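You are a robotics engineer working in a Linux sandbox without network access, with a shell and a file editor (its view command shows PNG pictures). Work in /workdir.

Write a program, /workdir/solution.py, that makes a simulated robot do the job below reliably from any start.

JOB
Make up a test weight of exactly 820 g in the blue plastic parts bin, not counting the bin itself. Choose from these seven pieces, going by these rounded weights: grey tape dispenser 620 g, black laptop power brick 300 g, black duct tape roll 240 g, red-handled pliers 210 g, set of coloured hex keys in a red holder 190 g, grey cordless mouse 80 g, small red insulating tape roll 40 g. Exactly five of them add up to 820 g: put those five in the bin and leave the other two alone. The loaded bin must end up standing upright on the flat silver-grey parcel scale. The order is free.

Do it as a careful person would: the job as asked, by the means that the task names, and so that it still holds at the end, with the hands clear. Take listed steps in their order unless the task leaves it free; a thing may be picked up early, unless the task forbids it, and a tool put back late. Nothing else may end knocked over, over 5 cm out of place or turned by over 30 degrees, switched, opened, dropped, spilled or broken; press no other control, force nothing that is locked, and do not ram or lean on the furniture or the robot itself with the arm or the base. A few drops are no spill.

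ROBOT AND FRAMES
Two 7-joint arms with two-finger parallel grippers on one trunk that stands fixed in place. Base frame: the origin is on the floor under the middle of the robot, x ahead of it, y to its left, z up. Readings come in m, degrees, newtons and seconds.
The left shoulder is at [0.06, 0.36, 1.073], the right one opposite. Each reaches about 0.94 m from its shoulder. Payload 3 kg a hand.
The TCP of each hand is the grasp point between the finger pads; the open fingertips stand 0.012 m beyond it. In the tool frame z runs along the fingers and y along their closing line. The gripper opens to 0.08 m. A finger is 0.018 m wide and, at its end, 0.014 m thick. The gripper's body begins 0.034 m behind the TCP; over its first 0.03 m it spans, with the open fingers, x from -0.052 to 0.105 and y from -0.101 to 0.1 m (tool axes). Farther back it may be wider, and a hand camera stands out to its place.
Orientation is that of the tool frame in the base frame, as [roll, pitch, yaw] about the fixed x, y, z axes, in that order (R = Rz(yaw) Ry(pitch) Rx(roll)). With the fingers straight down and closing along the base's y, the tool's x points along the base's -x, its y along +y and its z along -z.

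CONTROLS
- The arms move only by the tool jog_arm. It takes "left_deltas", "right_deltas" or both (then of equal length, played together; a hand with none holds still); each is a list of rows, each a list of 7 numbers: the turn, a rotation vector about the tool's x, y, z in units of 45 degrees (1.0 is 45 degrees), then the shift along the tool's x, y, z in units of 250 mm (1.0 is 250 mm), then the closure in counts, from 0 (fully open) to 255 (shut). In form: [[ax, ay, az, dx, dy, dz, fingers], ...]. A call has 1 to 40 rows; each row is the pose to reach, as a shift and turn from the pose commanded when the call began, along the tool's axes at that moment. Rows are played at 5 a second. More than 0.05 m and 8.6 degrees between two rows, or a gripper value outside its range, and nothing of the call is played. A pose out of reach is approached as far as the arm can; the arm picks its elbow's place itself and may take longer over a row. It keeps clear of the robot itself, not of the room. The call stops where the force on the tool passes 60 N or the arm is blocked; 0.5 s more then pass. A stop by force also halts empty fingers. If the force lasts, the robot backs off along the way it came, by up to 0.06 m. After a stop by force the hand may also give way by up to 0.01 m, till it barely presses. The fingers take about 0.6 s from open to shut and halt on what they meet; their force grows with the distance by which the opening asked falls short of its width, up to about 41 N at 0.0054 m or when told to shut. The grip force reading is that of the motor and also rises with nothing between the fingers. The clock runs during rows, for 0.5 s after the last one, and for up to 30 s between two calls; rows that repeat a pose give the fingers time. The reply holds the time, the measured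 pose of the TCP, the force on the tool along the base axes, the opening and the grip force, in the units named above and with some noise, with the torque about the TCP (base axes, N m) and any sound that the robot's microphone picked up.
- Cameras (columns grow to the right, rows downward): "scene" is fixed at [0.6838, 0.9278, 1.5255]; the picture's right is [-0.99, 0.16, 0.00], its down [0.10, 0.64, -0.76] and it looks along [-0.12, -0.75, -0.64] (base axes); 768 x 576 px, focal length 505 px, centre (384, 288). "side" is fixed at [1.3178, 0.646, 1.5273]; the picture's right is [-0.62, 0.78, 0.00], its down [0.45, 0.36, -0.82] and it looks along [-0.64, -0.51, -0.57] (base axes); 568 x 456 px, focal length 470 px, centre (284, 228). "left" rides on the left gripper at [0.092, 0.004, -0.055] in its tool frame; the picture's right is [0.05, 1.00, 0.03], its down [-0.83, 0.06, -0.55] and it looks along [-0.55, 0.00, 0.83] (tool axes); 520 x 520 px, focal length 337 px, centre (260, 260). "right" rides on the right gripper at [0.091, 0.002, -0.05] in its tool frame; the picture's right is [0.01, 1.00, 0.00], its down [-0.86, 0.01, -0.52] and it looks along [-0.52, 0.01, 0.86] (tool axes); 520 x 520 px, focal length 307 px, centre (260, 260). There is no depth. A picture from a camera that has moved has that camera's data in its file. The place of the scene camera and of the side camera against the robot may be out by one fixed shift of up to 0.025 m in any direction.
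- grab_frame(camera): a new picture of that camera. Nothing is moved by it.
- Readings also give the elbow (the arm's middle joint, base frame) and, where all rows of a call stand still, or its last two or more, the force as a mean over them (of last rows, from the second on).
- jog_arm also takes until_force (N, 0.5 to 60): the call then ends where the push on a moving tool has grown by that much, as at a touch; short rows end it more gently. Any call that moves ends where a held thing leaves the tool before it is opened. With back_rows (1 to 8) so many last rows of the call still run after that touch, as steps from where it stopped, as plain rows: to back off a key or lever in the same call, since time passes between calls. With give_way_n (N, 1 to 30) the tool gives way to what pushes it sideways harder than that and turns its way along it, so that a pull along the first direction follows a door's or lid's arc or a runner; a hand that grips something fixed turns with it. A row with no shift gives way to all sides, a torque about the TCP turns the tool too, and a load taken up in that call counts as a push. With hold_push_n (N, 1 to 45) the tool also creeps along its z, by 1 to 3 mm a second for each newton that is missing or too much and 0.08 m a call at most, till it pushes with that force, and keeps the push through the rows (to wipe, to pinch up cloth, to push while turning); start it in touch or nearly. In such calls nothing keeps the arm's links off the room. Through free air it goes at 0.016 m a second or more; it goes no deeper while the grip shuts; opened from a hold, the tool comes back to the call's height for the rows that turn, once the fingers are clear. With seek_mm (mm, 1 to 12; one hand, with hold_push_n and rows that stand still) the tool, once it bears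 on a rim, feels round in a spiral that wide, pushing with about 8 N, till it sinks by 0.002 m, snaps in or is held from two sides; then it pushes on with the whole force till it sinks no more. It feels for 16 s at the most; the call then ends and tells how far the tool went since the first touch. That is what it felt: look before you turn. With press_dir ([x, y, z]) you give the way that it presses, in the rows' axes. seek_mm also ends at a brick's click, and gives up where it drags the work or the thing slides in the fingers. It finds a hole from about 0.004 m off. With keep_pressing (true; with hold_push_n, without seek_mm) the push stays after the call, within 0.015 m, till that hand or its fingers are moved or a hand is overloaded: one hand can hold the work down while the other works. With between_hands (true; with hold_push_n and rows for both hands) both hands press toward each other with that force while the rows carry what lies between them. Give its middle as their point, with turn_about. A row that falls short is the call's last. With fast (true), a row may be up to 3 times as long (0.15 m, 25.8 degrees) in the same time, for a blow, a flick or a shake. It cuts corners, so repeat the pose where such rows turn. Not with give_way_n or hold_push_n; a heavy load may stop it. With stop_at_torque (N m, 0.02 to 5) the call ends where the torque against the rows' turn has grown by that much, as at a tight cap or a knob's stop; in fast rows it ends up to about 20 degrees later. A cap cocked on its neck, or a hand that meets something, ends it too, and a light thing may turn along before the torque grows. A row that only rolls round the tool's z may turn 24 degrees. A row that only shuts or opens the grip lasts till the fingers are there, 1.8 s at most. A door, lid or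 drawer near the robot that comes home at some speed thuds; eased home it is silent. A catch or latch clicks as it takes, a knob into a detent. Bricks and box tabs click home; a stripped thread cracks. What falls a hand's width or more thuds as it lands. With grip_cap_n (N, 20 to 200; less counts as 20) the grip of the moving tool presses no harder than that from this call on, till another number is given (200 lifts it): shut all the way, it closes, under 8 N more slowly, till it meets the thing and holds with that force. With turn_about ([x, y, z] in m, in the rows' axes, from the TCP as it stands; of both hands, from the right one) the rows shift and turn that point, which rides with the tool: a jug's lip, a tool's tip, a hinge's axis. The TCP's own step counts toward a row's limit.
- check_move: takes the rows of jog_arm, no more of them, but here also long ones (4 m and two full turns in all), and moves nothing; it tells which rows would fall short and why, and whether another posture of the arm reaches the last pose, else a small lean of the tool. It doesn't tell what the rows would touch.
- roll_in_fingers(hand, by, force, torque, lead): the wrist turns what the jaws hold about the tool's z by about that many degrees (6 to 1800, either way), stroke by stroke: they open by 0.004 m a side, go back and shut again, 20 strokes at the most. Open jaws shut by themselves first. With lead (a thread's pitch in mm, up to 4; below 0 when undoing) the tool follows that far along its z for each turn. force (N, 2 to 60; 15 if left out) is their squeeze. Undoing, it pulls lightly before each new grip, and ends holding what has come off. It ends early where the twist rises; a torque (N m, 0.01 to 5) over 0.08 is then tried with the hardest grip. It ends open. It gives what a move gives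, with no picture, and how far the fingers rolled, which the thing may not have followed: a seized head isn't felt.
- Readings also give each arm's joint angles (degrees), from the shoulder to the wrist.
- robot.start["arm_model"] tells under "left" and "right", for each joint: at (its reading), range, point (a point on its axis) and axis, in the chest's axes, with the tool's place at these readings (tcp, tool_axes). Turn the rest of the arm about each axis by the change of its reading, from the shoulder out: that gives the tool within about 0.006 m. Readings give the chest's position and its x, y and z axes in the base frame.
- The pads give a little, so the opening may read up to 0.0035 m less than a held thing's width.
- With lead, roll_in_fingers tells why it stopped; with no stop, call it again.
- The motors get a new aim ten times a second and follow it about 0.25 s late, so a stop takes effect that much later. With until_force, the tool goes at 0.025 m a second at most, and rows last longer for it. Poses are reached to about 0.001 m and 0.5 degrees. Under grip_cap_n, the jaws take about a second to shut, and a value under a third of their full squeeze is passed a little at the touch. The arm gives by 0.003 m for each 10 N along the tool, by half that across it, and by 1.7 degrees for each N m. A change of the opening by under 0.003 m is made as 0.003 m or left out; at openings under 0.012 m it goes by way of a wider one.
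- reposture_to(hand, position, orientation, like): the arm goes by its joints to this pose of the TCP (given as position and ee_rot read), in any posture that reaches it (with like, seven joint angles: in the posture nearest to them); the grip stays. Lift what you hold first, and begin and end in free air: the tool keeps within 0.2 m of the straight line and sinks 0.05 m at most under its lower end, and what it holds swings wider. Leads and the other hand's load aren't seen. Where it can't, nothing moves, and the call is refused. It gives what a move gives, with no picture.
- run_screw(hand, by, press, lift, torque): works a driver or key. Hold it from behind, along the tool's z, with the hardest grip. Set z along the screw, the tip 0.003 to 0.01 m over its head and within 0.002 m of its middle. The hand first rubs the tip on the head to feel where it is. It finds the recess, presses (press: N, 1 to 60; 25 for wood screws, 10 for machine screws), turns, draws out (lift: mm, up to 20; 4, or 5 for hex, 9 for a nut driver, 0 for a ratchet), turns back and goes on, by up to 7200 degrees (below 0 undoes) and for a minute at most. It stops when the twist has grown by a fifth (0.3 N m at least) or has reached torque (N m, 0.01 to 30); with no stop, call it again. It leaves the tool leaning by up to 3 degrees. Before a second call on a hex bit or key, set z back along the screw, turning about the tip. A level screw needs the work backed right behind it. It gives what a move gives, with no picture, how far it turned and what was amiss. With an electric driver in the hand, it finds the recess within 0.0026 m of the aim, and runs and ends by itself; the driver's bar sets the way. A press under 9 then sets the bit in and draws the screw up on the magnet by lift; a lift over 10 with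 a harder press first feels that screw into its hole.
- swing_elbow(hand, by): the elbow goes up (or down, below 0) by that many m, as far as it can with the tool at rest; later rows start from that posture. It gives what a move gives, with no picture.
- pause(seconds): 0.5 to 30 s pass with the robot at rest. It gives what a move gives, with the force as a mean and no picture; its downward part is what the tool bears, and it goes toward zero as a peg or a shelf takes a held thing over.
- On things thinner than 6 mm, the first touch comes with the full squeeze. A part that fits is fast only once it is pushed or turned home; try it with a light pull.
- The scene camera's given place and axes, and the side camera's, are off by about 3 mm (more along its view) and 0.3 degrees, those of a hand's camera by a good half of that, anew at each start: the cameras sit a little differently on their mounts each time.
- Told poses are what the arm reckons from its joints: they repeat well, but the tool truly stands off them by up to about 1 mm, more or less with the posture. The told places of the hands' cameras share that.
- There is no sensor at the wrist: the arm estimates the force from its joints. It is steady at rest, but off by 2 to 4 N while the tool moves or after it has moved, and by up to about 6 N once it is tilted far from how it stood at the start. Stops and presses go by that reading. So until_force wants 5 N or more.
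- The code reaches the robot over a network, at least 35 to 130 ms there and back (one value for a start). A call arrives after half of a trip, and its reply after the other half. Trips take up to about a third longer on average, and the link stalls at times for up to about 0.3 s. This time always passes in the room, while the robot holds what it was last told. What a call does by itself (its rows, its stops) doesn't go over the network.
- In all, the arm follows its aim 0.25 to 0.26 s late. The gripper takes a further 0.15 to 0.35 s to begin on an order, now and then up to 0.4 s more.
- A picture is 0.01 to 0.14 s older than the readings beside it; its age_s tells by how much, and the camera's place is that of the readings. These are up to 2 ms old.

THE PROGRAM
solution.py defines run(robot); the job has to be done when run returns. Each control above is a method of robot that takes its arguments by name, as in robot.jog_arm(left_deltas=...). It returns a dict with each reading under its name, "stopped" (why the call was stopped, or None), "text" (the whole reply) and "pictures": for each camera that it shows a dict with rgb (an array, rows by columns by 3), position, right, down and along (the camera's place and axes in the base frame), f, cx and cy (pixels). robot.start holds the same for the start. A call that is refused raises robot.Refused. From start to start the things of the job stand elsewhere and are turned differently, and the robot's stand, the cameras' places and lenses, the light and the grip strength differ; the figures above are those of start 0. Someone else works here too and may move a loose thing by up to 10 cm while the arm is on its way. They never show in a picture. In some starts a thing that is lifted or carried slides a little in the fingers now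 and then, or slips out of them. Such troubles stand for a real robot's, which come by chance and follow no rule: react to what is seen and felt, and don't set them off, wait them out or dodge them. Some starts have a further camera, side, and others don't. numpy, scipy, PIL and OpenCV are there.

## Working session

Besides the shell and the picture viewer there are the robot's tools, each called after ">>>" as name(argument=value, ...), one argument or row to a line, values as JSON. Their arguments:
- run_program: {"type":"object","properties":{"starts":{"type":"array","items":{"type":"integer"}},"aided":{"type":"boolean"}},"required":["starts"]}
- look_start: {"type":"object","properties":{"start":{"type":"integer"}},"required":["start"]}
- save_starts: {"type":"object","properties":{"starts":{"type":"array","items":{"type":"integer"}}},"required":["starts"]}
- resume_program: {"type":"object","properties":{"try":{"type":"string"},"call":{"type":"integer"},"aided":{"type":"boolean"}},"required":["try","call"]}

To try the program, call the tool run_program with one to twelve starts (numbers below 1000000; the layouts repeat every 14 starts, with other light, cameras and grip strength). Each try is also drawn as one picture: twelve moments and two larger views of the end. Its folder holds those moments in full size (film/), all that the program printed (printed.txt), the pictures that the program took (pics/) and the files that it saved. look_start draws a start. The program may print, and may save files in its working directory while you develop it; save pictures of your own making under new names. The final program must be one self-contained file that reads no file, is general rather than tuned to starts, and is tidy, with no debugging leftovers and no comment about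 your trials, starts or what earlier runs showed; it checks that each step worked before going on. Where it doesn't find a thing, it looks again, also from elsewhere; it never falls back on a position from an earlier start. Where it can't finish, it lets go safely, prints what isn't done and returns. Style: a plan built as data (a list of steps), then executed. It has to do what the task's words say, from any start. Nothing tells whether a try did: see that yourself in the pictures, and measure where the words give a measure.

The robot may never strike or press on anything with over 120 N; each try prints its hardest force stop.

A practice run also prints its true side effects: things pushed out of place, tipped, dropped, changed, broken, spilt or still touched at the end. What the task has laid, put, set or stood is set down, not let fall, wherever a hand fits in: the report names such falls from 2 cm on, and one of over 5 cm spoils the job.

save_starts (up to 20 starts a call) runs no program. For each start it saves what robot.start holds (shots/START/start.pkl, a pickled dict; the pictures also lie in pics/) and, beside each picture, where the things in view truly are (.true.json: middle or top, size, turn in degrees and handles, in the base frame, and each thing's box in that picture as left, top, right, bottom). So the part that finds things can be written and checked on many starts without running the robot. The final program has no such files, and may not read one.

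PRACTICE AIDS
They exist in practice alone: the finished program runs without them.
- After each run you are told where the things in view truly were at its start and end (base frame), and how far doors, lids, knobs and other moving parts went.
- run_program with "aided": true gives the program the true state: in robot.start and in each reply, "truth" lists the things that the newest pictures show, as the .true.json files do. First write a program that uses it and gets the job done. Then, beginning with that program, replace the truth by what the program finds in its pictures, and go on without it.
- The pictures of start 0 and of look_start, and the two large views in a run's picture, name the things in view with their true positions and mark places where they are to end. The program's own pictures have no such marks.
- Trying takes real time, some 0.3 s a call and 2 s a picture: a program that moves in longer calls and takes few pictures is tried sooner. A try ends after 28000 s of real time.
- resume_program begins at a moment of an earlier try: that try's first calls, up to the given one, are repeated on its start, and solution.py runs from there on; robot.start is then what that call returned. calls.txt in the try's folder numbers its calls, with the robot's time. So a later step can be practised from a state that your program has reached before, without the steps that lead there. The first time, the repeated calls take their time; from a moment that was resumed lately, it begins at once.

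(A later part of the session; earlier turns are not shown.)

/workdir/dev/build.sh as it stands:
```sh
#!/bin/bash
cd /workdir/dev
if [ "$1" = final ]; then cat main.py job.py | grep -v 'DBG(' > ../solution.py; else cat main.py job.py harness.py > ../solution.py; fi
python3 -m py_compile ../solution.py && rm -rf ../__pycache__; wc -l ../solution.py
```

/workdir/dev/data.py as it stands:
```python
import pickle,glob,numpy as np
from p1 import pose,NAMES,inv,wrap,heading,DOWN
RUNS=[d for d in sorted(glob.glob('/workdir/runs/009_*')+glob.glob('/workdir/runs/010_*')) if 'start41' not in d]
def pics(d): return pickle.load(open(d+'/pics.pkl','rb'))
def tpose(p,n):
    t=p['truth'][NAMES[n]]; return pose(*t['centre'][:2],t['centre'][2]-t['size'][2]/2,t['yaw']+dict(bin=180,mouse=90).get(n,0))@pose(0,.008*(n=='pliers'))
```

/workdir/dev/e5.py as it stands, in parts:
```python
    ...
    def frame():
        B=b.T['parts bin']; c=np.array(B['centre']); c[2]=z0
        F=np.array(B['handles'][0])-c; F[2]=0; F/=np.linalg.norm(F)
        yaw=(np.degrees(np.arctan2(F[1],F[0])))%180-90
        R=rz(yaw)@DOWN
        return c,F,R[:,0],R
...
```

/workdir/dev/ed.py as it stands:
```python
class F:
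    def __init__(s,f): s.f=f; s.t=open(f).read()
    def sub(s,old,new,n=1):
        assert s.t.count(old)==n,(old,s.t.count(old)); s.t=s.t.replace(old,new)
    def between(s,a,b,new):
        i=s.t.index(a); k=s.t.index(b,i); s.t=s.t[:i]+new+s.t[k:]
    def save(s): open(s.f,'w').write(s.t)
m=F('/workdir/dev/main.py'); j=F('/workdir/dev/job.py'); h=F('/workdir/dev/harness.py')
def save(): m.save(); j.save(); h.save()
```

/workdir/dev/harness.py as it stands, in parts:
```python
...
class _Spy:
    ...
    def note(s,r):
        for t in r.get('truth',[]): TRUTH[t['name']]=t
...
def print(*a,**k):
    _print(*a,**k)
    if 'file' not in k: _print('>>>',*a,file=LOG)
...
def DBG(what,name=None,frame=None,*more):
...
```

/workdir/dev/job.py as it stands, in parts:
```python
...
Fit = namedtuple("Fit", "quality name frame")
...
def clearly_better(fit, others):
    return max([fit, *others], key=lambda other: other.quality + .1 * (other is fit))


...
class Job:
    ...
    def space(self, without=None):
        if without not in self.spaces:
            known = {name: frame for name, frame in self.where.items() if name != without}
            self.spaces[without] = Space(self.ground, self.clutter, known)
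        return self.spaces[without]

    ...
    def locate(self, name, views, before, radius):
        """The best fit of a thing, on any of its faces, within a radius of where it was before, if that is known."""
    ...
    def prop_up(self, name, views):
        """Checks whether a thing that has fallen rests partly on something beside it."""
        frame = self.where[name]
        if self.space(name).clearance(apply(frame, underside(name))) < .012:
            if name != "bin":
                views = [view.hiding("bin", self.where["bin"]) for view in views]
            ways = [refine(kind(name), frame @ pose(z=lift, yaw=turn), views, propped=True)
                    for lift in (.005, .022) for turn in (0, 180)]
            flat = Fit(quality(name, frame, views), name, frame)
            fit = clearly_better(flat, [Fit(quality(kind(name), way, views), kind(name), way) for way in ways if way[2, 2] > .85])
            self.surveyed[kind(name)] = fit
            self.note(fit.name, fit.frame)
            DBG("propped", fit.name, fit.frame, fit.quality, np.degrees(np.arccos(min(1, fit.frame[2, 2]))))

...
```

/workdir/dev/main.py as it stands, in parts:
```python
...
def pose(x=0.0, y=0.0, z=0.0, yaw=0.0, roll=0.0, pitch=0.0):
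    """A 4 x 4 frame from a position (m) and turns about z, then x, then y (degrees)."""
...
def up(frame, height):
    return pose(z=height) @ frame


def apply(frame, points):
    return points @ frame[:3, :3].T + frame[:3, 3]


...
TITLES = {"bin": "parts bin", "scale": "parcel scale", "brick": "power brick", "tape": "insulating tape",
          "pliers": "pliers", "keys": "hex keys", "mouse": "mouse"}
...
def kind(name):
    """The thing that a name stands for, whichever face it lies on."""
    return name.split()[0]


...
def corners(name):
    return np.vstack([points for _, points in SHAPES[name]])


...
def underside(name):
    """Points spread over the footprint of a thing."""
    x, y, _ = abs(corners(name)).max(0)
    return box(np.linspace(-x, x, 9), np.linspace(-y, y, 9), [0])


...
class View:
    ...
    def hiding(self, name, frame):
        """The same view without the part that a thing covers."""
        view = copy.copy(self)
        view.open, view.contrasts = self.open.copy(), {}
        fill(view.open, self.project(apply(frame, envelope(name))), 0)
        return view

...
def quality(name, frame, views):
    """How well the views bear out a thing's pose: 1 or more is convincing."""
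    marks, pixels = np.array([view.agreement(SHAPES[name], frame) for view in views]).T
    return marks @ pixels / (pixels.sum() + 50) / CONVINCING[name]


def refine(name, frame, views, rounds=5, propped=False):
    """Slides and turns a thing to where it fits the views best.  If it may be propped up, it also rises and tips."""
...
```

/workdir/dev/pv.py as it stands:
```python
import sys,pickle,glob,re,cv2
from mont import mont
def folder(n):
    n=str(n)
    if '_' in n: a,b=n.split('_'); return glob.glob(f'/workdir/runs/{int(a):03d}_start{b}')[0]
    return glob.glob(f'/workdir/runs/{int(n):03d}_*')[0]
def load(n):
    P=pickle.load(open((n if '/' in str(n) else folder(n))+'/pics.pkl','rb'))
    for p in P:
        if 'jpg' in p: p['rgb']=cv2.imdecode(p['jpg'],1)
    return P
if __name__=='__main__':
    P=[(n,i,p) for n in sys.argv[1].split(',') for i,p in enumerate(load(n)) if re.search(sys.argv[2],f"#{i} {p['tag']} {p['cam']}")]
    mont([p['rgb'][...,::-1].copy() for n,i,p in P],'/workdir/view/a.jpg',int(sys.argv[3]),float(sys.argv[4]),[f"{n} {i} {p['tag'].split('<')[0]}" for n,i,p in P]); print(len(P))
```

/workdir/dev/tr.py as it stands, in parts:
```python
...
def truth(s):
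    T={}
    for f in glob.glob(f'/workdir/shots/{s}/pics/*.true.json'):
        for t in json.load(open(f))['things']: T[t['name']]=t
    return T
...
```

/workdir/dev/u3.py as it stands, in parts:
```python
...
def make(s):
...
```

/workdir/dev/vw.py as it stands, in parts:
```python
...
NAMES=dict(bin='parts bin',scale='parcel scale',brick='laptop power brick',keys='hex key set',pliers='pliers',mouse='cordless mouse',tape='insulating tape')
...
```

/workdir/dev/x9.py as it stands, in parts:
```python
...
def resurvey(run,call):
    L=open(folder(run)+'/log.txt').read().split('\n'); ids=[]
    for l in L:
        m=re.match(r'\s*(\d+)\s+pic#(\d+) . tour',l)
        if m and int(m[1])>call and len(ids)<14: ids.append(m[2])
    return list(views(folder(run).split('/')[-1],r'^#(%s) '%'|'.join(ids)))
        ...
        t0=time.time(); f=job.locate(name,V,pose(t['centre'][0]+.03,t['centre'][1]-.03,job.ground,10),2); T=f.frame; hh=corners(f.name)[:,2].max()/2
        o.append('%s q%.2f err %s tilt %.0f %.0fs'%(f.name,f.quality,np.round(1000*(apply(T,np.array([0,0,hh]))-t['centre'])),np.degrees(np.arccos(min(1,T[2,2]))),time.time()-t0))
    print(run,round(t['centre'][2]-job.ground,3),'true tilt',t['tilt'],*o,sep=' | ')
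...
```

```bash
cd /workdir/dev && cat jb.py && python3 - <<'E'
from ed import *
j.sub('''            ways = [refine(kind(name), frame @ pose(z=lift, yaw=turn), views, propped=True)
                    for lift in (.005, .022) for turn in (0, 180)]
            flat = Fit(quality(name, frame, views), name, frame)
            fit = clearly_better(flat, [Fit(quality(kind(name), way, views), kind(name), way) for way in ways if way[2, 2] > .85])
''','''            face = kind(name)
            ways = [refine(face, frame @ pose(z=lift, yaw=turn), views, propped=True)
                    for lift in (.005, .022) for turn in (0, 180)]
            fits = [Fit(quality(face, way, views), face, way) for way in ways
                    if way[2, 2] > .85 and apply(way, underside(face))[:, 2].min() > self.ground - .004]
            fit = clearly_better(Fit(quality(name, frame, views), name, frame), fits)
''')
j.sub('''            self.surveyed[kind(name)] = fit
            self.note(fit.name, fit.frame)
            DBG("propped"''','''            self.surveyed[face] = fit
            self.note(fit.name, fit.frame)
            DBG("propped"''')
save()
E
./build.sh; grep -n -E "Trying|propped" ../runs/022_start10[123]/log.txt | cut -c1-160; for s in 102 103; do grep -B1 -E "Trying" ../runs/022_start$s/log.txt | cut -c1-60; done
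```

```text
from vw import *
class R: pass
BY={0:'14_0',1:'14_1',2:'14_2',3:'13_3',4:'14_4',5:'14_5',6:'13_6',7:'13_7',8:'14_8',9:'14_9',10:'11_10',11:'14_11',12:'13_12',13:'12_41'}
def make(run,fresh=False):
    d=folder(run); r=R(); r.start=pickle.load(open('../shots/0/start.pkl','rb')); job=Job(r); job.loader=job.arms[1]; f=d+'/map.pkl'
    if fresh or not os.path.exists(f):
        V=list(views(d.split('/')[-1],r'^#(\d|1[0-3]) ')); truth={}
        for v in V: truth.update(v.p['truth'])
        job.views={job.arms[0]:V[:7],job.arms[1]:V[7:]}; job.ground=tpose(dict(truth=truth),'bin')[2,3]; job.map_table()
        pickle.dump((job.where,job.ground,job.table,job.clutter,truth),open(f,'wb'))
    job.where,job.ground,job.table,job.clutter,job.truth=pickle.load(open(f,'rb'))
    job.ends=ZONE[job.table][:,1].min(),.88
    return job
1380 ../solution.py
../runs/022_start101/log.txt:182:>>> Trying to put the hex keys in the bin: it slipped out of the fingers.
../runs/022_start101/log.txt:230:  ## propped keys at [0.795 0.436 0.772] 160 err [0.5 0.7 0.6] 180 1.407 0.0
../runs/022_start101/log.txt:404:>>> Trying to put the pliers in the bin: it slipped out of the fingers.
../runs/022_start102/log.txt:212:>>> Trying to put the hex keys in the bin: it slipped out of the fingers.
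../runs/022_start102/log.txt:330:>>> Trying to put the mouse in the bin: it slipped out of the fingers.
../runs/022_start102/log.txt:372:  ## propped mouse at [0.71  0.156 0.783] 4 err [-2.9  1.2  0.4] 2 1.402 14.93
../runs/022_start102/log.txt:387:>>> Trying to put the mouse in the bin: the hand met something on its way down to the mouse.
../runs/022_start102/log.txt:453:>>> Trying to put the mouse in the bin: it slipped out of the fingers.
../runs/022_start103/log.txt:148:>>> Trying to put the power brick in the bin: it slipped out of the fingers.
../runs/022_start103/log.txt:307:>>> Trying to put the hex keys in the bin: it slipped out of the fingers.
../runs/022_start103/log.txt:396:>>> Trying to put the mouse in the bin: it slipped out of the fingers.
../runs/022_start103/log.txt:436:  ## propped mouse at [0.75  0.154 0.773] 97 err [-5.8  3.6  1.3] 179 1.423 20.833
../runs/022_start103/log.txt:453:>>> Trying to put the mouse in the bin: the fingers missed the mouse.
../runs/022_start103/log.txt:497:  ## propped mouse at [0.735 0.153 0.773] 93 err [-4.5  3.1  1.3] -179 1.387 21.803
../runs/022_start103/log.txt:516:>>> Trying to put the mouse in the bin: the fingers missed the mouse.
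../runs/022_start103/log.txt:561:  ## propped mouse at [0.721 0.152 0.772] 84 err [-1.3  3.1  0.3] 179 1.266 0.0
../runs/022_start103/log.txt:608:>>> Trying to put the mouse in the bin: it slipped out of the fingers.
170 t388 l lift<load keys [791.5, -42.1, 831.1] F [0.2, -0.2
>>> Trying to put the hex keys in the bin: it slipped out of
--
266 t572 l lift<load mouse [706.7, 150.9, 831.1] F [0.5, -2.
>>> Trying to put the mouse in the bin: it slipped out of th
--
312 t663 l pick<load mouse [712.8, 161.8, 818.0] F [0.5, -1.
>>> Trying to put the mouse in the bin: the hand met somethi
--
368 t762 l travel<deliver<set_down mouse [706.6, 121.4, 840.
>>> Trying to put the mouse in the bin: it slipped out of th
118 t274 l travel<deliver<set_down brick [683.0, 338.5, 837.
>>> Trying to put the power brick in the bin: it slipped out
--
246 t508 r travel<deliver<put_in keys [671.7, -260.3, 896.2]
>>> Trying to put the hex keys in the bin: it slipped out of
--
318 t647 l travel<deliver<set_down mouse [735.4, 103.9, 849.
>>> Trying to put the mouse in the bin: it slipped out of th
--
364 t741 l pick<load mouse [765.8, 151.6, 814.3] F [-0.9, 1.
>>> Trying to put the mouse in the bin: the fingers missed t
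--
416 t850 l pick<load mouse [749.5, 150.4, 813.9] F [-0.2, 1.
>>> Trying to put the mouse in the bin: the fingers missed t
--
493 t1001 r travel<deliver<put_in mouse [705.0, -249.0, 869.
>>> Trying to put the mouse in the bin: it slipped out of th
```

```bash
cd /workdir/dev && cat vw.py | head -40; cat > z2.py <<'E'
from x9 import *
for run,call,name in [('22_102',266,'mouse'),('22_103',318,'mouse'),('22_103',364,'mouse'),('16_0',192,'brick'),('16_13',151,'brick'),('16_8',113,'brick'),('16_6',99,'bin'),('16_1',571,'pliers'),('16_9',420,'tape'),('16_13',459,'mouse'),('15_5',125,'keys'),('16_9',115,'brick'),('16_0',57,'bin'),('16_9',695,'pliers'),('16_0',480,'mouse'),('16_1',242,'keys'),('15_4',237,'tape')]:
    job=make(run); V=resurvey(run,call); truth={}
    for v in V: truth.update(v.p['truth'])
    job.note('bin',tpose(dict(truth=truth),'bin')); t=truth[NAMES[name]]
    job.where={n:job.where[n] for n in list(TITLES)[:list(TITLES).index(name)]+['scale']}
    job.dropped={name}
    f=job.locate(name,V,pose(t['centre'][0]+.03,t['centre'][1]-.03,job.ground,10),2); job.note(f.name,f.frame)
    class S:
        def clearance(s,p): return 0
    job.space=lambda n:S()
    job.prop_up(f.name,V); g=job.surveyed[name]; T=g.frame; hh=corners(g.name)[:,2].max()/2
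    print(run,name,'true z',round(t['centre'][2]-job.ground,3),'tilt',t['tilt'],'|',f.name,'q%.2f'%f.quality,'->',g.name,'q%.2f'%g.quality,np.round(1000*(apply(T,np.array([0,0,hh]))-t['centre'])),'tilt %.0f'%np.degrees(np.arccos(min(1,T[2,2]))),flush=True)
E
python3 z2.py
```

```text
import glob,os,pickle,re,sys
def DBG(*a): pass
exec(open('/workdir/dev/main.py').read()+open('/workdir/dev/job.py').read())
from pv import load,folder; from mont import mont
from data import tpose
np.set_printoptions(precision=3,suppress=True,linewidth=200)
NAMES=dict(bin='parts bin',scale='parcel scale',brick='laptop power brick',keys='hex key set',pliers='pliers',mouse='cordless mouse',tape='insulating tape')
def calib(d,P):
    f=d+'/calib.pkl'
    if not os.path.exists(f):
        C={}; truth={}
        for p in P[:14]: truth.update(p['truth'])
        z0=tpose(dict(truth=truth),'bin')[2,3]
        for c in('left','right'):
            g=[View(p,p['tool'],p['gap']) for p in P[:14] if p['cam']==c]; pal=palette(g)
            for v in g: v.classify(*pal)
            C[c]=pal,camera_offset(g,z0)
        pickle.dump(C,open(f,'wb'))
    return pickle.load(open(f,'rb'))
def views(globs,regex):
    for d in sorted(sum((glob.glob('/workdir/runs/'+g) for g in globs.split(',')),[])):
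        if not os.path.exists(d+'/pics.pkl'): continue
        P=pickle.load(open(d+'/pics.pkl','rb'))
        if not os.path.exists(d+'/calib.pkl'): P=load(d)
        C=calib(d,P)
        for i,p in enumerate(P):
            if re.search(regex,f"#{i} {p['tag']} {p['cam']}"):
                if 'jpg' in p: p['rgb']=cv2.imdecode(p['jpg'],1)
                v=View(p,p['tool'],p['gap']); v.eye+=v.tool[:3,:3]@C[p['cam']][1]; v.classify(*C[p['cam']][0]); v.p=p; v.id=f"{d.split('/')[-1][1:].replace('start','')}#{i}"
                yield v
def cls(v):
    m=v.maps; c=lambda k,col:m[k][...,None]*np.array(col)
    return np.uint8(np.clip(c('red',(0,0,255))+ramp(m['blue'],.5,1)[...,None]*[255,0,0]+c('wood',(0,110,110))+c('grey',(120,120,120))+c('black',(100,-100,100)),0,255)*v.open[...,None])
def draw(im,v,sh,T,col=(0,255,0)):
    for _,P in sh: cv2.polylines(im,[cv2.convexHull(np.int32(16*np.clip(v.project(apply(T,P)),-3000,3000)))],True,col,1,cv2.LINE_AA,4)
    return im
def bgr(v): return v.p['rgb'][...,::-1].copy()
def crop(im,v,T,r=110,s=1.5):
    c=v.project(T[:3,3]); return cv2.resize(cv2.getRectSubPix(im,(2*r,2*r),tuple(map(float,c))),None,fx=s,fy=s)
22_102 mouse true z 0.018 tilt 0 | mouse q1.25 -> mouse q1.25 [-3.  4. -1.] tilt 0
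22_103 mouse true z 0.019 tilt 0 | mouse q1.28 -> mouse q1.28 [-2.  4. -2.] tilt 0
22_103 mouse true z 0.019 tilt 0 | mouse q1.25 -> mouse q1.25 [-2.  4. -2.] tilt 0
16_0 brick true z 0.03 tilt 14 | brick q0.99 -> brick q0.99 [  1.   3. -17.] tilt 0
16_13 brick true z 0.024 tilt 8 | brick q1.46 -> brick q1.68 [ 0.  1. -6.] tilt 5
16_8 brick true z 0.042 tilt 0 | brick on edge q0.81 -> brick q1.72 [-1.  0. -6.] tilt 3
16_6 bin true z 0.073 tilt 6 | bin q0.53 -> bin q0.92 [-0.  1.  4.] tilt 3
16_1 pliers true z 0.025 tilt 165 | pliers ajar q0.83 -> pliers ajar q0.83 [-10.   8.   0.] tilt 0
16_9 tape true z 0.032 tilt 90 | tape on edge q1.42 -> tape on edge q1.42 [ 1.  1. -1.] tilt 0
16_13 mouse true z 0.015 tilt 163 | mouse q0.82 -> mouse q1.60 [ 5. -1. 18.] tilt 16
15_5 keys true z 0.019 tilt 90 | keys on edge q1.04 -> keys on edge q1.04 [ 1. -2. -1.] tilt 0
16_9 brick true z 0.014 tilt 0 | brick q1.48 -> brick q1.48 [-0.  2. -0.] tilt 0
16_0 bin true z 0.082 tilt 1 | bin q1.42 -> bin q1.42 [-0. -3. -1.] tilt 0
16_9 pliers true z 0.008 tilt 179 | pliers q1.50 -> pliers q1.50 [-1. -5. -1.] tilt 0
16_0 mouse true z 0.019 tilt 0 | mouse q1.19 -> mouse q1.19 [ 1. -2. -2.] tilt 0
16_1 keys true z 0.014 tilt 0 | keys q1.44 -> keys q1.44 [-1. -0.  0.] tilt 0
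15_4 tape true z 0.01 tilt 0 | tape q1.66 -> tape q1.66 [ 1. -0. -0.] tilt 0
```

```bash
cd /workdir/dev && cat > z3.py <<'E'
from x9 import *
for run,call,name in [('22_102',266,'mouse'),('22_103',318,'mouse'),('16_0',192,'brick'),('16_13',151,'brick'),('16_8',113,'brick'),('16_6',99,'bin'),('16_1',571,'pliers'),('16_13',459,'mouse'),('15_5',125,'keys'),('16_9',115,'brick'),('16_9',695,'pliers'),('16_1',242,'keys'),('15_4',237,'tape')]:
    job=make(run); V=resurvey(run,call); truth={}
    for v in V: truth.update(v.p['truth'])
    job.note('bin',tpose(dict(truth=truth),'bin')); t=truth[NAMES[name]]
    job.where={n:job.where[n] for n in list(TITLES)[:list(TITLES).index(name)]+['scale']}
    job.dropped={name}
    f=job.locate(name,V,pose(t['centre'][0]+.03,t['centre'][1]-.03,job.ground,10),2); job.note(f.name,f.frame)
    if name!='bin': V=[v.hiding('bin',job.where['bin']) for v in V]
    print(run,name,'true z',round(t['centre'][2]-job.ground,3),'tilt',t['tilt'],'|',f.name,'q%.2f'%f.quality)
    for lift in (.005,.022):
      for turn in (0,180):
        T=refine(name,f.frame@pose(z=lift,yaw=turn),V,propped=True); hh=corners(name)[:,2].max()/2
        print('     q%.2f'%quality(name,T,V),np.round(1000*(apply(T,np.array([0,0,hh]))-t['centre'])),'tilt %.0f'%np.degrees(np.arccos(min(1,T[2,2]))),'low %.0f'%(1000*(apply(T,underside(name))[:,2].min()-job.ground)),flush=True)
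E
python3 z3.py
```

```text
22_102 mouse true z 0.018 tilt 0 | mouse q1.25
     q1.38 [-2.  5.  0.] tilt 12 low -8
     q1.38 [-2.  5.  0.] tilt 12 low -8
     q1.40 [-2.  5. -1.] tilt 16 low -10
     q1.40 [-2.  5. -1.] tilt 16 low -10
22_103 mouse true z 0.019 tilt 0 | mouse q1.28
     q1.39 [ 0.  2. -1.] tilt 17 low -11
     q1.30 [-1.  2. -1.] tilt 5 low -5
     q1.42 [ 0.  2. -1.] tilt 23 low -13
     q1.42 [ 0.  2. -1.] tilt 23 low -13
16_0 brick true z 0.03 tilt 14 | brick q0.99
     q1.40 [  1.   3. -10.] tilt 12 low -7
     q1.40 [  1.   3. -10.] tilt 12 low -7
     q1.41 [  1.   3. -10.] tilt 12 low -7
     q1.41 [  1.   3. -10.] tilt 12 low -7
16_13 brick true z 0.024 tilt 8 | brick q1.46
     q1.68 [ 0.  1. -6.] tilt 5 low -2
     q1.68 [ 0.  1. -6.] tilt 5 low -2
     q1.67 [ 1.  0. -6.] tilt 8 low -4
     q1.67 [ 1.  0. -6.] tilt 8 low -4
16_8 brick true z 0.042 tilt 0 | brick on edge q0.81
     q1.70 [-0.  1. -7.] tilt 8 low 18
     q1.70 [-0.  1. -7.] tilt 8 low 18
     q1.72 [-1.  0. -6.] tilt 3 low 21
     q1.72 [-1.  0. -6.] tilt 3 low 21
16_6 bin true z 0.073 tilt 6 | bin q0.53
     q0.90 [0. 2. 5.] tilt 3 low 10
     q0.63 [-0.  0.  5.] tilt 2 low 12
     q0.92 [-0.  1.  4.] tilt 3 low 8
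     q0.63 [-1.  1.  6.] tilt 2 low 12
16_1 pliers true z 0.025 tilt 165 | pliers ajar q0.83
     q0.65 [-18.  -3.  -2.] tilt 28 low 0
     q0.24 [  0.  29. -26.] tilt 44 low -71
     q0.70 [-16.   2.  -2.] tilt 27 low 3
     q0.18 [-7. -4. 20.] tilt 52 low -4
16_13 mouse true z 0.015 tilt 163 | mouse q0.82
     q1.60 [ 5. -1. 18.] tilt 16 low -0
     q1.60 [ 5. -1. 18.] tilt 15 low 0
     q1.59 [ 5. -1. 18.] tilt 15 low 0
     q1.59 [ 5. -1. 18.] tilt 15 low 0
15_5 keys true z 0.019 tilt 90 | keys on edge q1.04
     q0.33 [  0.   5. -12.] tilt 12 low -18
     q0.33 [  0.   5. -12.] tilt 12 low -18
     q0.63 [  2. -11.  18.] tilt 23 low 17
     q0.63 [  2. -11.  18.] tilt 23 low 17
16_9 brick true z 0.014 tilt 0 | brick q1.48
     q1.69 [-1.  2. -5.] tilt 1 low -5
     q1.69 [-1.  2. -5.] tilt 1 low -5
     q1.70 [-1.  1. -5.] tilt 1 low -5
     q1.70 [-1.  1. -5.] tilt 1 low -5
16_9 pliers true z 0.008 tilt 179 | pliers q1.50
     q1.51 [-1. -6. -2.] tilt 0 low -1
     q0.50 [-55.  22.  -3.] tilt 5 low -10
     q1.50 [-1. -5. -1.] tilt 0 low -0
     q0.51 [-54.  22.  -3.] tilt 2 low -5
16_1 keys true z 0.014 tilt 0 | keys q1.44
     q1.46 [-0. -1.  1.] tilt 1 low 1
     q1.46 [-0. -1.  1.] tilt 1 low 1
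     q1.45 [-1. -0.  1.] tilt 2 low -1
     q1.46 [-1. -1.  1.] tilt 3 low -2
15_4 tape true z 0.01 tilt 0 | tape q1.66
     q1.64 [ 1. -0.  1.] tilt 2 low -1
     q1.64 [ 1. -0.  1.] tilt 2 low -1
     q1.66 [ 1. -0.  0.] tilt 2 low -1
     q1.65 [ 1. -0.  0.] tilt 1 low 0
```

```bash
cd /workdir/dev && python3 - <<'E'
from ed import *
j.between('    def prop_up(','    def map_table','''    def prop_up(self, name, views):
        """Checks whether a thing that has fallen rests partly on something beside it.  The mouse is too round to tell."""
        frame, face = self.where[name], kind(name)
        if face == "mouse" or self.space(name).clearance(apply(frame, underside(name))) > .012:
            return
        if face != "bin":
            views = [view.hiding("bin", self.where["bin"]) for view in views]
        fits = []
        for lift, turn in itertools.product((.005, .022), (0, 180)):
            way = refine(face, frame @ pose(z=lift, yaw=turn), views, propped=True)
            sunk = max(0, self.ground - apply(way, underside(face))[:, 2].min())
            if way[2, 2] > .85 and sunk < .012:
                fits.append(Fit(quality(face, way, views), face, up(way, sunk)))
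        fit = self.surveyed[face] = clearly_better(Fit(quality(name, frame, views), name, frame), fits)
        self.note(fit.name, fit.frame)
        DBG("propped", fit.name, fit.frame, fit.quality, np.degrees(np.arccos(min(1, fit.frame[2, 2]))))

''')
save()
E
./build.sh
```

```text
1381 ../solution.py
```

>>> run_program(
  starts=[117,118,119,120,121,122,123,124],
  aided=true,
)

```text
start 117: the program ran to its end; ended at 760 s after 359 calls; force stops 0; side effects: none; picture: runs/023_start117/film.png
truly, at the start (base frame, m): laptop power brick middle [0.684, 0.465, 0.785], turned 0.0 degrees; parts bin middle [0.654, -0.197, 0.834], turned 107.0 degrees; hex key set middle [0.807, -0.01, 0.786], turned 107.0 degrees; pliers middle [0.705, 0.237, 0.779], turned 90.0 degrees; cordless mouse middle [0.78, 0.157, 0.79], turned 170.0 degrees; insulating tape middle [0.614, -0.061, 0.781], turned 72.0 degrees; parcel scale middle [0.734, -0.456, 0.781], turned 8.0 degrees; parcel scale tare button middle [0.801, -0.533, 0.791], slid to -0.0 (shut 0.0, open 0.002)
truly, at the end (base frame, m): laptop power brick middle [0.72, -0.445, 0.807], turned -82.0 degrees; parts bin middle [0.731, -0.443, 0.852], turned 99.0 degrees; hex key set middle [0.79, -0.438, 0.808], turned 98.0 degrees; pliers middle [0.691, -0.426, 0.831], turned -147.0 degrees; cordless mouse middle [0.742, -0.451, 0.839], turned 179.0 degrees; insulating tape middle [0.801, -0.465, 0.831], turned 104.0 degrees; parcel scale middle [0.734, -0.456, 0.781], turned 8.0 degrees
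truly, parts that move: parcel scale tare button slides from 0 (shut) to 2 (open) mm: -0 at the start, -0 to -0 on the way, -0 at the end; sixteen amp breaker lever turns from -35 (shut) to 35 (open) degrees: -35 at the start, -35 to -35 on the way, -35 at the end
Trying to put the hex keys in the bin: it slipped out of the fingers.
The bin stands on the scale with the five pieces in it.

start 118: the program ran to its end; ended at 696 s after 311 calls; force stops 0; side effects: none; picture: runs/023_start118/film.png
truly, at the start (base frame, m): laptop power brick middle [0.732, 0.145, 0.784], turned -161.0 degrees; parts bin middle [0.644, -0.085, 0.833], turned 113.0 degrees; hex key set middle [0.666, 0.413, 0.785], turned 26.0 degrees; pliers middle [0.692, 0.337, 0.778], turned 4.0 degrees; cordless mouse middle [0.695, 0.243, 0.789], turned 93.0 degrees; insulating tape middle [0.563, 0.161, 0.78], turned 153.0 degrees; parcel scale middle [0.672, -0.416, 0.78], turned 117.0 degrees; parcel scale tare button middle [0.724, -0.328, 0.79], slid to -0.0 (shut 0.0, open 0.002); mug middle [0.658, 0.566, 0.818], turned 111.0 degrees
truly, at the end (base frame, m): laptop power brick middle [0.656, -0.42, 0.806], turned 41.0 degrees; parts bin middle [0.661, -0.426, 0.851], turned 43.0 degrees; hex key set middle [0.697, -0.474, 0.807], turned -138.0 degrees; pliers middle [0.654, -0.383, 0.829], turned 155.0 degrees; cordless mouse middle [0.668, -0.436, 0.838], turned -47.0 degrees; insulating tape middle [0.684, -0.501, 0.83], turned 99.0 degrees; parcel scale middle [0.672, -0.416, 0.78], turned 117.0 degrees; mug middle [0.658, 0.566, 0.818], turned 111.0 degrees
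truly, parts that move: parcel scale tare button slides from 0 (shut) to 2 (open) mm: -0 at the start, -0 to -0 on the way, -0 at the end; sixteen amp breaker lever turns from -35 (shut) to 35 (open) degrees: -35 at the start, -35 to -35 on the way, -35 at the end
The bin stands on the scale with the five pieces in it.

start 119: the program ran to its end; ended at 666 s after 284 calls; force stops 0; side effects: none; picture: runs/023_start119/film.png
truly, at the start (base frame, m): laptop power brick middle [0.735, 0.161, 0.789], turned 179.0 degrees; parts bin middle [0.634, -0.11, 0.838], turned -104.0 degrees; hex key set middle [0.682, 0.235, 0.789], turned 4.0 degrees; pliers middle [0.669, 0.321, 0.783], turned 7.0 degrees; cordless mouse middle [0.648, 0.48, 0.793], turned -144.0 degrees; insulating tape middle [0.598, 0.112, 0.785], turned -62.0 degrees; parcel scale middle [0.737, -0.399, 0.784], turned -17.0 degrees
truly, at the end (base frame, m): laptop power brick middle [0.734, -0.382, 0.811], turned 71.0 degrees; parts bin middle [0.743, -0.384, 0.856], turned 73.0 degrees; hex key set middle [0.797, -0.408, 0.811], turned -107.0 degrees; pliers middle [0.709, -0.361, 0.852], turned 162.0 degrees; cordless mouse middle [0.732, -0.388, 0.843], turned 159.0 degrees; insulating tape middle [0.791, -0.438, 0.835], turned -83.0 degrees; parcel scale middle [0.737, -0.399, 0.784], turned -17.0 degrees
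truly, parts that move: sixteen amp breaker lever turns from -35 (shut) to 35 (open) degrees: -35 at the start, -35 to -35 on the way, -35 at the end; parcel scale tare button slides from 0 (shut) to 2 (open) mm: -0 at the start, -0 to -0 on the way, -0 at the end
The bin stands on the scale with the five pieces in it.

start 120: the program ran to its end; ended at 590 s after 270 calls; force stops 0; side effects: none; picture: runs/023_start120/film.png
truly, at the start (base frame, m): laptop power brick middle [0.719, 0.417, 0.784], turned -56.0 degrees; parts bin middle [0.675, -0.214, 0.833], turned -89.0 degrees; hex key set middle [0.682, 0.201, 0.784], turned -146.0 degrees; pliers middle [0.713, 0.314, 0.778], turned -16.0 degrees; cordless mouse middle [0.759, -0.025, 0.788], turned -126.0 degrees; insulating tape middle [0.603, 0.012, 0.78], turned -162.0 degrees; parcel scale middle [0.748, -0.448, 0.779], turned 0.0 degrees
truly, at the end (base frame, m): laptop power brick middle [0.739, -0.435, 0.806], turned 90.0 degrees; parts bin middle [0.748, -0.436, 0.851], turned 90.0 degrees; hex key set middle [0.808, -0.443, 0.806], turned -89.0 degrees; pliers middle [0.71, -0.431, 0.846], turned -179.0 degrees; cordless mouse middle [0.744, -0.441, 0.838], turned 178.0 degrees; insulating tape middle [0.808, -0.469, 0.83], turned -152.0 degrees; parcel scale middle [0.748, -0.448, 0.779], turned 0.0 degrees; light bulb box middle [0.635, 0.636, 0.829], turned 28.0 degrees
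truly, parts that move: sixteen amp breaker lever turns from -35 (shut) to 35 (open) degrees: -35 at the start, -35 to -35 on the way, -35 at the end; parcel scale tare button slides from 0 (shut) to 2 (open) mm: -0 at the start, -0 to -0 on the way, -0 at the end
The bin stands on the scale with the five pieces in it.

start 121: the program ran to its end; ended at 986 s after 444 calls; force stops 1, the hardest at 60 N; side effects: none; picture: runs/023_start121/film.png
truly, at the start (base frame, m): laptop power brick middle [0.73, 0.466, 0.785], turned 12.0 degrees; parts bin middle [0.7, -0.162, 0.834], turned -169.0 degrees; hex key set middle [0.819, 0.099, 0.786], turned 162.0 degrees; pliers middle [0.775, 0.34, 0.779], turned -113.0 degrees; cordless mouse middle [0.655, 0.148, 0.79], turned 133.0 degrees; insulating tape middle [0.606, 0.018, 0.781], turned 66.0 degrees; parcel scale middle [0.733, -0.445, 0.781], turned 102.0 degrees; parcel scale tare button middle [0.805, -0.374, 0.791], slid to -0.0 (shut 0.0, open 0.002); duct tape middle [0.873, -0.043, 0.796], turned -46.0 degrees; sixteen amp breaker lever middle [0.9, 0.402, 0.856], turned to -35.0 degrees (shut -35.0, open 35.0)
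truly, at the end (base frame, m): laptop power brick middle [0.72, -0.454, 0.807], turned -169.0 degrees; parts bin middle [0.719, -0.447, 0.852], turned -169.0 degrees; hex key set middle [0.702, -0.388, 0.808], turned 7.0 degrees; pliers middle [0.722, -0.48, 0.84], turned -80.0 degrees; cordless mouse middle [0.707, -0.435, 0.839], turned -79.0 degrees; insulating tape middle [0.673, -0.38, 0.831], turned 4.0 degrees; parcel scale middle [0.733, -0.445, 0.781], turned 102.0 degrees; mug middle [0.636, 0.62, 0.819], turned 102.0 degrees
truly, parts that move: parcel scale tare button slides from 0 (shut) to 2 (open) mm: -0 at the start, -0 to -0 on the way, -0 at the end; sixteen amp breaker lever turns from -35 (shut) to 35 (open) degrees: -35 at the start, -35 to -35 on the way, -35 at the end
Trying to put the power brick in the bin: it slipped out of the fingers.
Trying to put the power brick in the bin: the right arm stopped short (stopped in row 4 (right hand): the force on the tool passed its limit at 60 N (the readings are from after the stop); the commanded pose is now the measured one).
Trying to put the pliers in the bin: the pliers did not come down freely.
The bin stands on the scale with the five pieces in it.

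start 122: the program ran to its end; ended at 686 s after 307 calls; force stops 0; side effects: none; picture: runs/023_start122/film.png
truly, at the start (base frame, m): laptop power brick middle [0.655, 0.178, 0.804], turned 10.0 degrees; parts bin middle [0.673, -0.229, 0.852], turned -168.0 degrees; hex key set middle [0.75, 0.057, 0.804], turned 112.0 degrees; pliers middle [0.7, 0.339, 0.798], turned -37.0 degrees; cordless mouse middle [0.716, 0.482, 0.808], turned -7.0 degrees; insulating tape middle [0.607, 0.089, 0.799], turned 93.0 degrees; parcel scale middle [0.695, -0.476, 0.799], turned 103.0 degrees; mug middle [0.879, -0.226, 0.837], turned 57.0 degrees; duct tape middle [0.873, -0.08, 0.814], turned -32.0 degrees; parcel scale tare button middle [0.766, -0.402, 0.809], slid to -0.0 (shut 0.0, open 0.002)
truly, at the end (base frame, m): laptop power brick middle [0.683, -0.477, 0.826], turned -166.0 degrees; parts bin middle [0.681, -0.468, 0.87], turned -167.0 degrees; hex key set middle [0.66, -0.41, 0.826], turned 13.0 degrees; pliers middle [0.686, -0.502, 0.862], turned -82.0 degrees; cordless mouse middle [0.675, -0.463, 0.857], turned -73.0 degrees; insulating tape middle [0.635, -0.414, 0.849], turned 25.0 degrees; parcel scale middle [0.695, -0.476, 0.799], turned 103.0 degrees
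truly, parts that move: parcel scale tare button slides from 0 (shut) to 2 (open) mm: -0 at the start, -0 to -0 on the way, -0 at the end; sixteen amp breaker lever turns from -35 (shut) to 35 (open) degrees: -35 at the start, -35 to -35 on the way, -35 at the end
The bin stands on the scale with the five pieces in it.

start 123: the program ran to its end; ended at 801 s after 358 calls; force stops 0; side effects: none; picture: runs/023_start123/film.png
truly, at the start (base frame, m): laptop power brick middle [0.785, 0.126, 0.803], turned 41.0 degrees; parts bin middle [0.702, -0.141, 0.852], turned 60.0 degrees; hex key set middle [0.73, 0.434, 0.803], turned -124.0 degrees; pliers middle [0.713, 0.286, 0.797], turned -147.0 degrees; cordless mouse middle [0.727, 0.203, 0.807], turned -75.0 degrees; insulating tape middle [0.653, 0.081, 0.799], turned -86.0 degrees; parcel scale middle [0.739, -0.42, 0.798], turned -139.0 degrees; parcel scale tare button middle [0.641, -0.392, 0.808], slid to -0.0 (shut 0.0, open 0.002)
truly, at the end (base frame, m): laptop power brick middle [0.74, -0.439, 0.825], turned 133.0 degrees; parts bin middle [0.747, -0.431, 0.87], turned 131.0 degrees; hex key set middle [0.789, -0.386, 0.825], turned 132.0 degrees; pliers middle [0.716, -0.446, 0.858], turned -137.0 degrees; cordless mouse middle [0.748, -0.417, 0.857], turned 53.0 degrees; insulating tape middle [0.776, -0.363, 0.849], turned 143.0 degrees; parcel scale middle [0.739, -0.42, 0.798], turned -139.0 degrees; lid middle [0.716, 0.628, 0.999], turned -106.0 degrees; pen pot middle [0.585, 0.566, 0.838], turned -157.0 degrees; parcel scale tare button middle [0.641, -0.392, 0.808], slid to -0.0 (shut 0.0, open 0.002); water bottle middle [0.716, 0.628, 0.896], turned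 -106.0 degrees
truly, parts that move: parcel scale tare button slides from 0 (shut) to 2 (open) mm: -0 at the start, -0 to -0 on the way, -0 at the end; sixteen amp breaker lever turns from -35 (shut) to 35 (open) degrees: -35 at the start, -35 to -35 on the way, -35 at the end
Trying to put the mouse in the bin: it slipped out of the fingers.
The bin stands on the scale with the five pieces in it.

start 124: the program ran to its end; ended at 2631 s after 1172 calls; force stops 0; side effects: adapter on the floor; pliers on the floor; mouse on the floor; hex keys on the floor; pliers is still touched; adapter was dropped, not set down; picture: runs/023_start124/film.png
truly, at the start (base frame, m): laptop power brick middle [0.734, 0.116, 0.794], turned 148.0 degrees; parts bin middle [0.68, -0.063, 0.843], turned -70.0 degrees; hex key set middle [0.718, 0.307, 0.794], turned 10.0 degrees; pliers middle [0.682, 0.383, 0.788], turned 7.0 degrees; cordless mouse middle [0.575, 0.497, 0.798], turned 115.0 degrees; insulating tape middle [0.555, 0.153, 0.79], turned 49.0 degrees; parcel scale middle [0.75, -0.343, 0.789], turned 15.0 degrees
truly, at the end (base frame, m): laptop power brick middle [0.457, 0.006, 0.014], turned 94.0 degrees; parts bin middle [0.746, -0.332, 0.861], turned 106.0 degrees; hex key set middle [0.343, 0.057, 0.014], turned -171.0 degrees; pliers middle [0.222, 0.041, 0.057], turned -139.0 degrees; cordless mouse middle [0.754, 0.279, 0.026], turned -65.0 degrees; insulating tape middle [0.812, -0.345, 0.812], turned 55.0 degrees; parcel scale middle [0.75, -0.343, 0.789], turned 15.0 degrees
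truly, parts that move: sixteen amp breaker lever turns from -35 (shut) to 35 (open) degrees: -35 at the start, -35 to -35 on the way, -35 at the end; parcel scale tare button slides from 0 (shut) to 2 (open) mm: -0 at the start, -0 to -0 on the way, -0 at the end
Trying to put the power brick in the bin: the power brick cannot be made out.
Trying to put the power brick in the bin: the power brick cannot be made out.
Trying to put the power brick in the bin: the power brick cannot be made out.
Trying to put the power brick in the bin: the power brick cannot be made out.
Trying to put the power brick in the bin: the power brick cannot be made out.
Trying to put the power brick in the bin: the power brick cannot be made out.
Trying to put the hex keys in the bin: the hex keys cannot be made out.
Trying to put the hex keys in the bin: the hex keys cannot be made out.
Trying to put the hex keys in the bin: the hex keys cannot be made out.
Trying to put the hex keys in the bin: the hex keys cannot be made out.
Trying to put the hex keys in the bin: the hex keys cannot be made out.
Trying to put the hex keys in the bin: the hex keys cannot be made out.
Trying to put the mouse in the bin: the mouse cannot be made out.
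Trying to put the mouse in the bin: the mouse cannot be made out.
Trying to put the mouse in the bin: the mouse cannot be made out.
Trying to put the mouse in the bin: the mouse cannot be made out.
Trying to put the mouse in the bin: the mouse cannot be made out.
Trying to put the mouse in the bin: the mouse cannot be made out.
Trying to put the pliers in the bin: it slipped out of the fingers.
Trying to put the pliers in the bin: the pliers cannot be made out.
Trying to put the pliers in the bin: the pliers cannot be reached.
Trying to put the pliers in the bin: the pliers cannot be made out.
Trying to put the pliers in the bin: the pliers cannot be made out.
Trying to put the pliers in the bin: the pliers cannot be made out.
Trying to put the pliers in the bin: the pliers cannot be made out.
Not done: put the power brick in the bin; put the hex keys in the bin; put the mouse in the bin; put the pliers in the bin.
```

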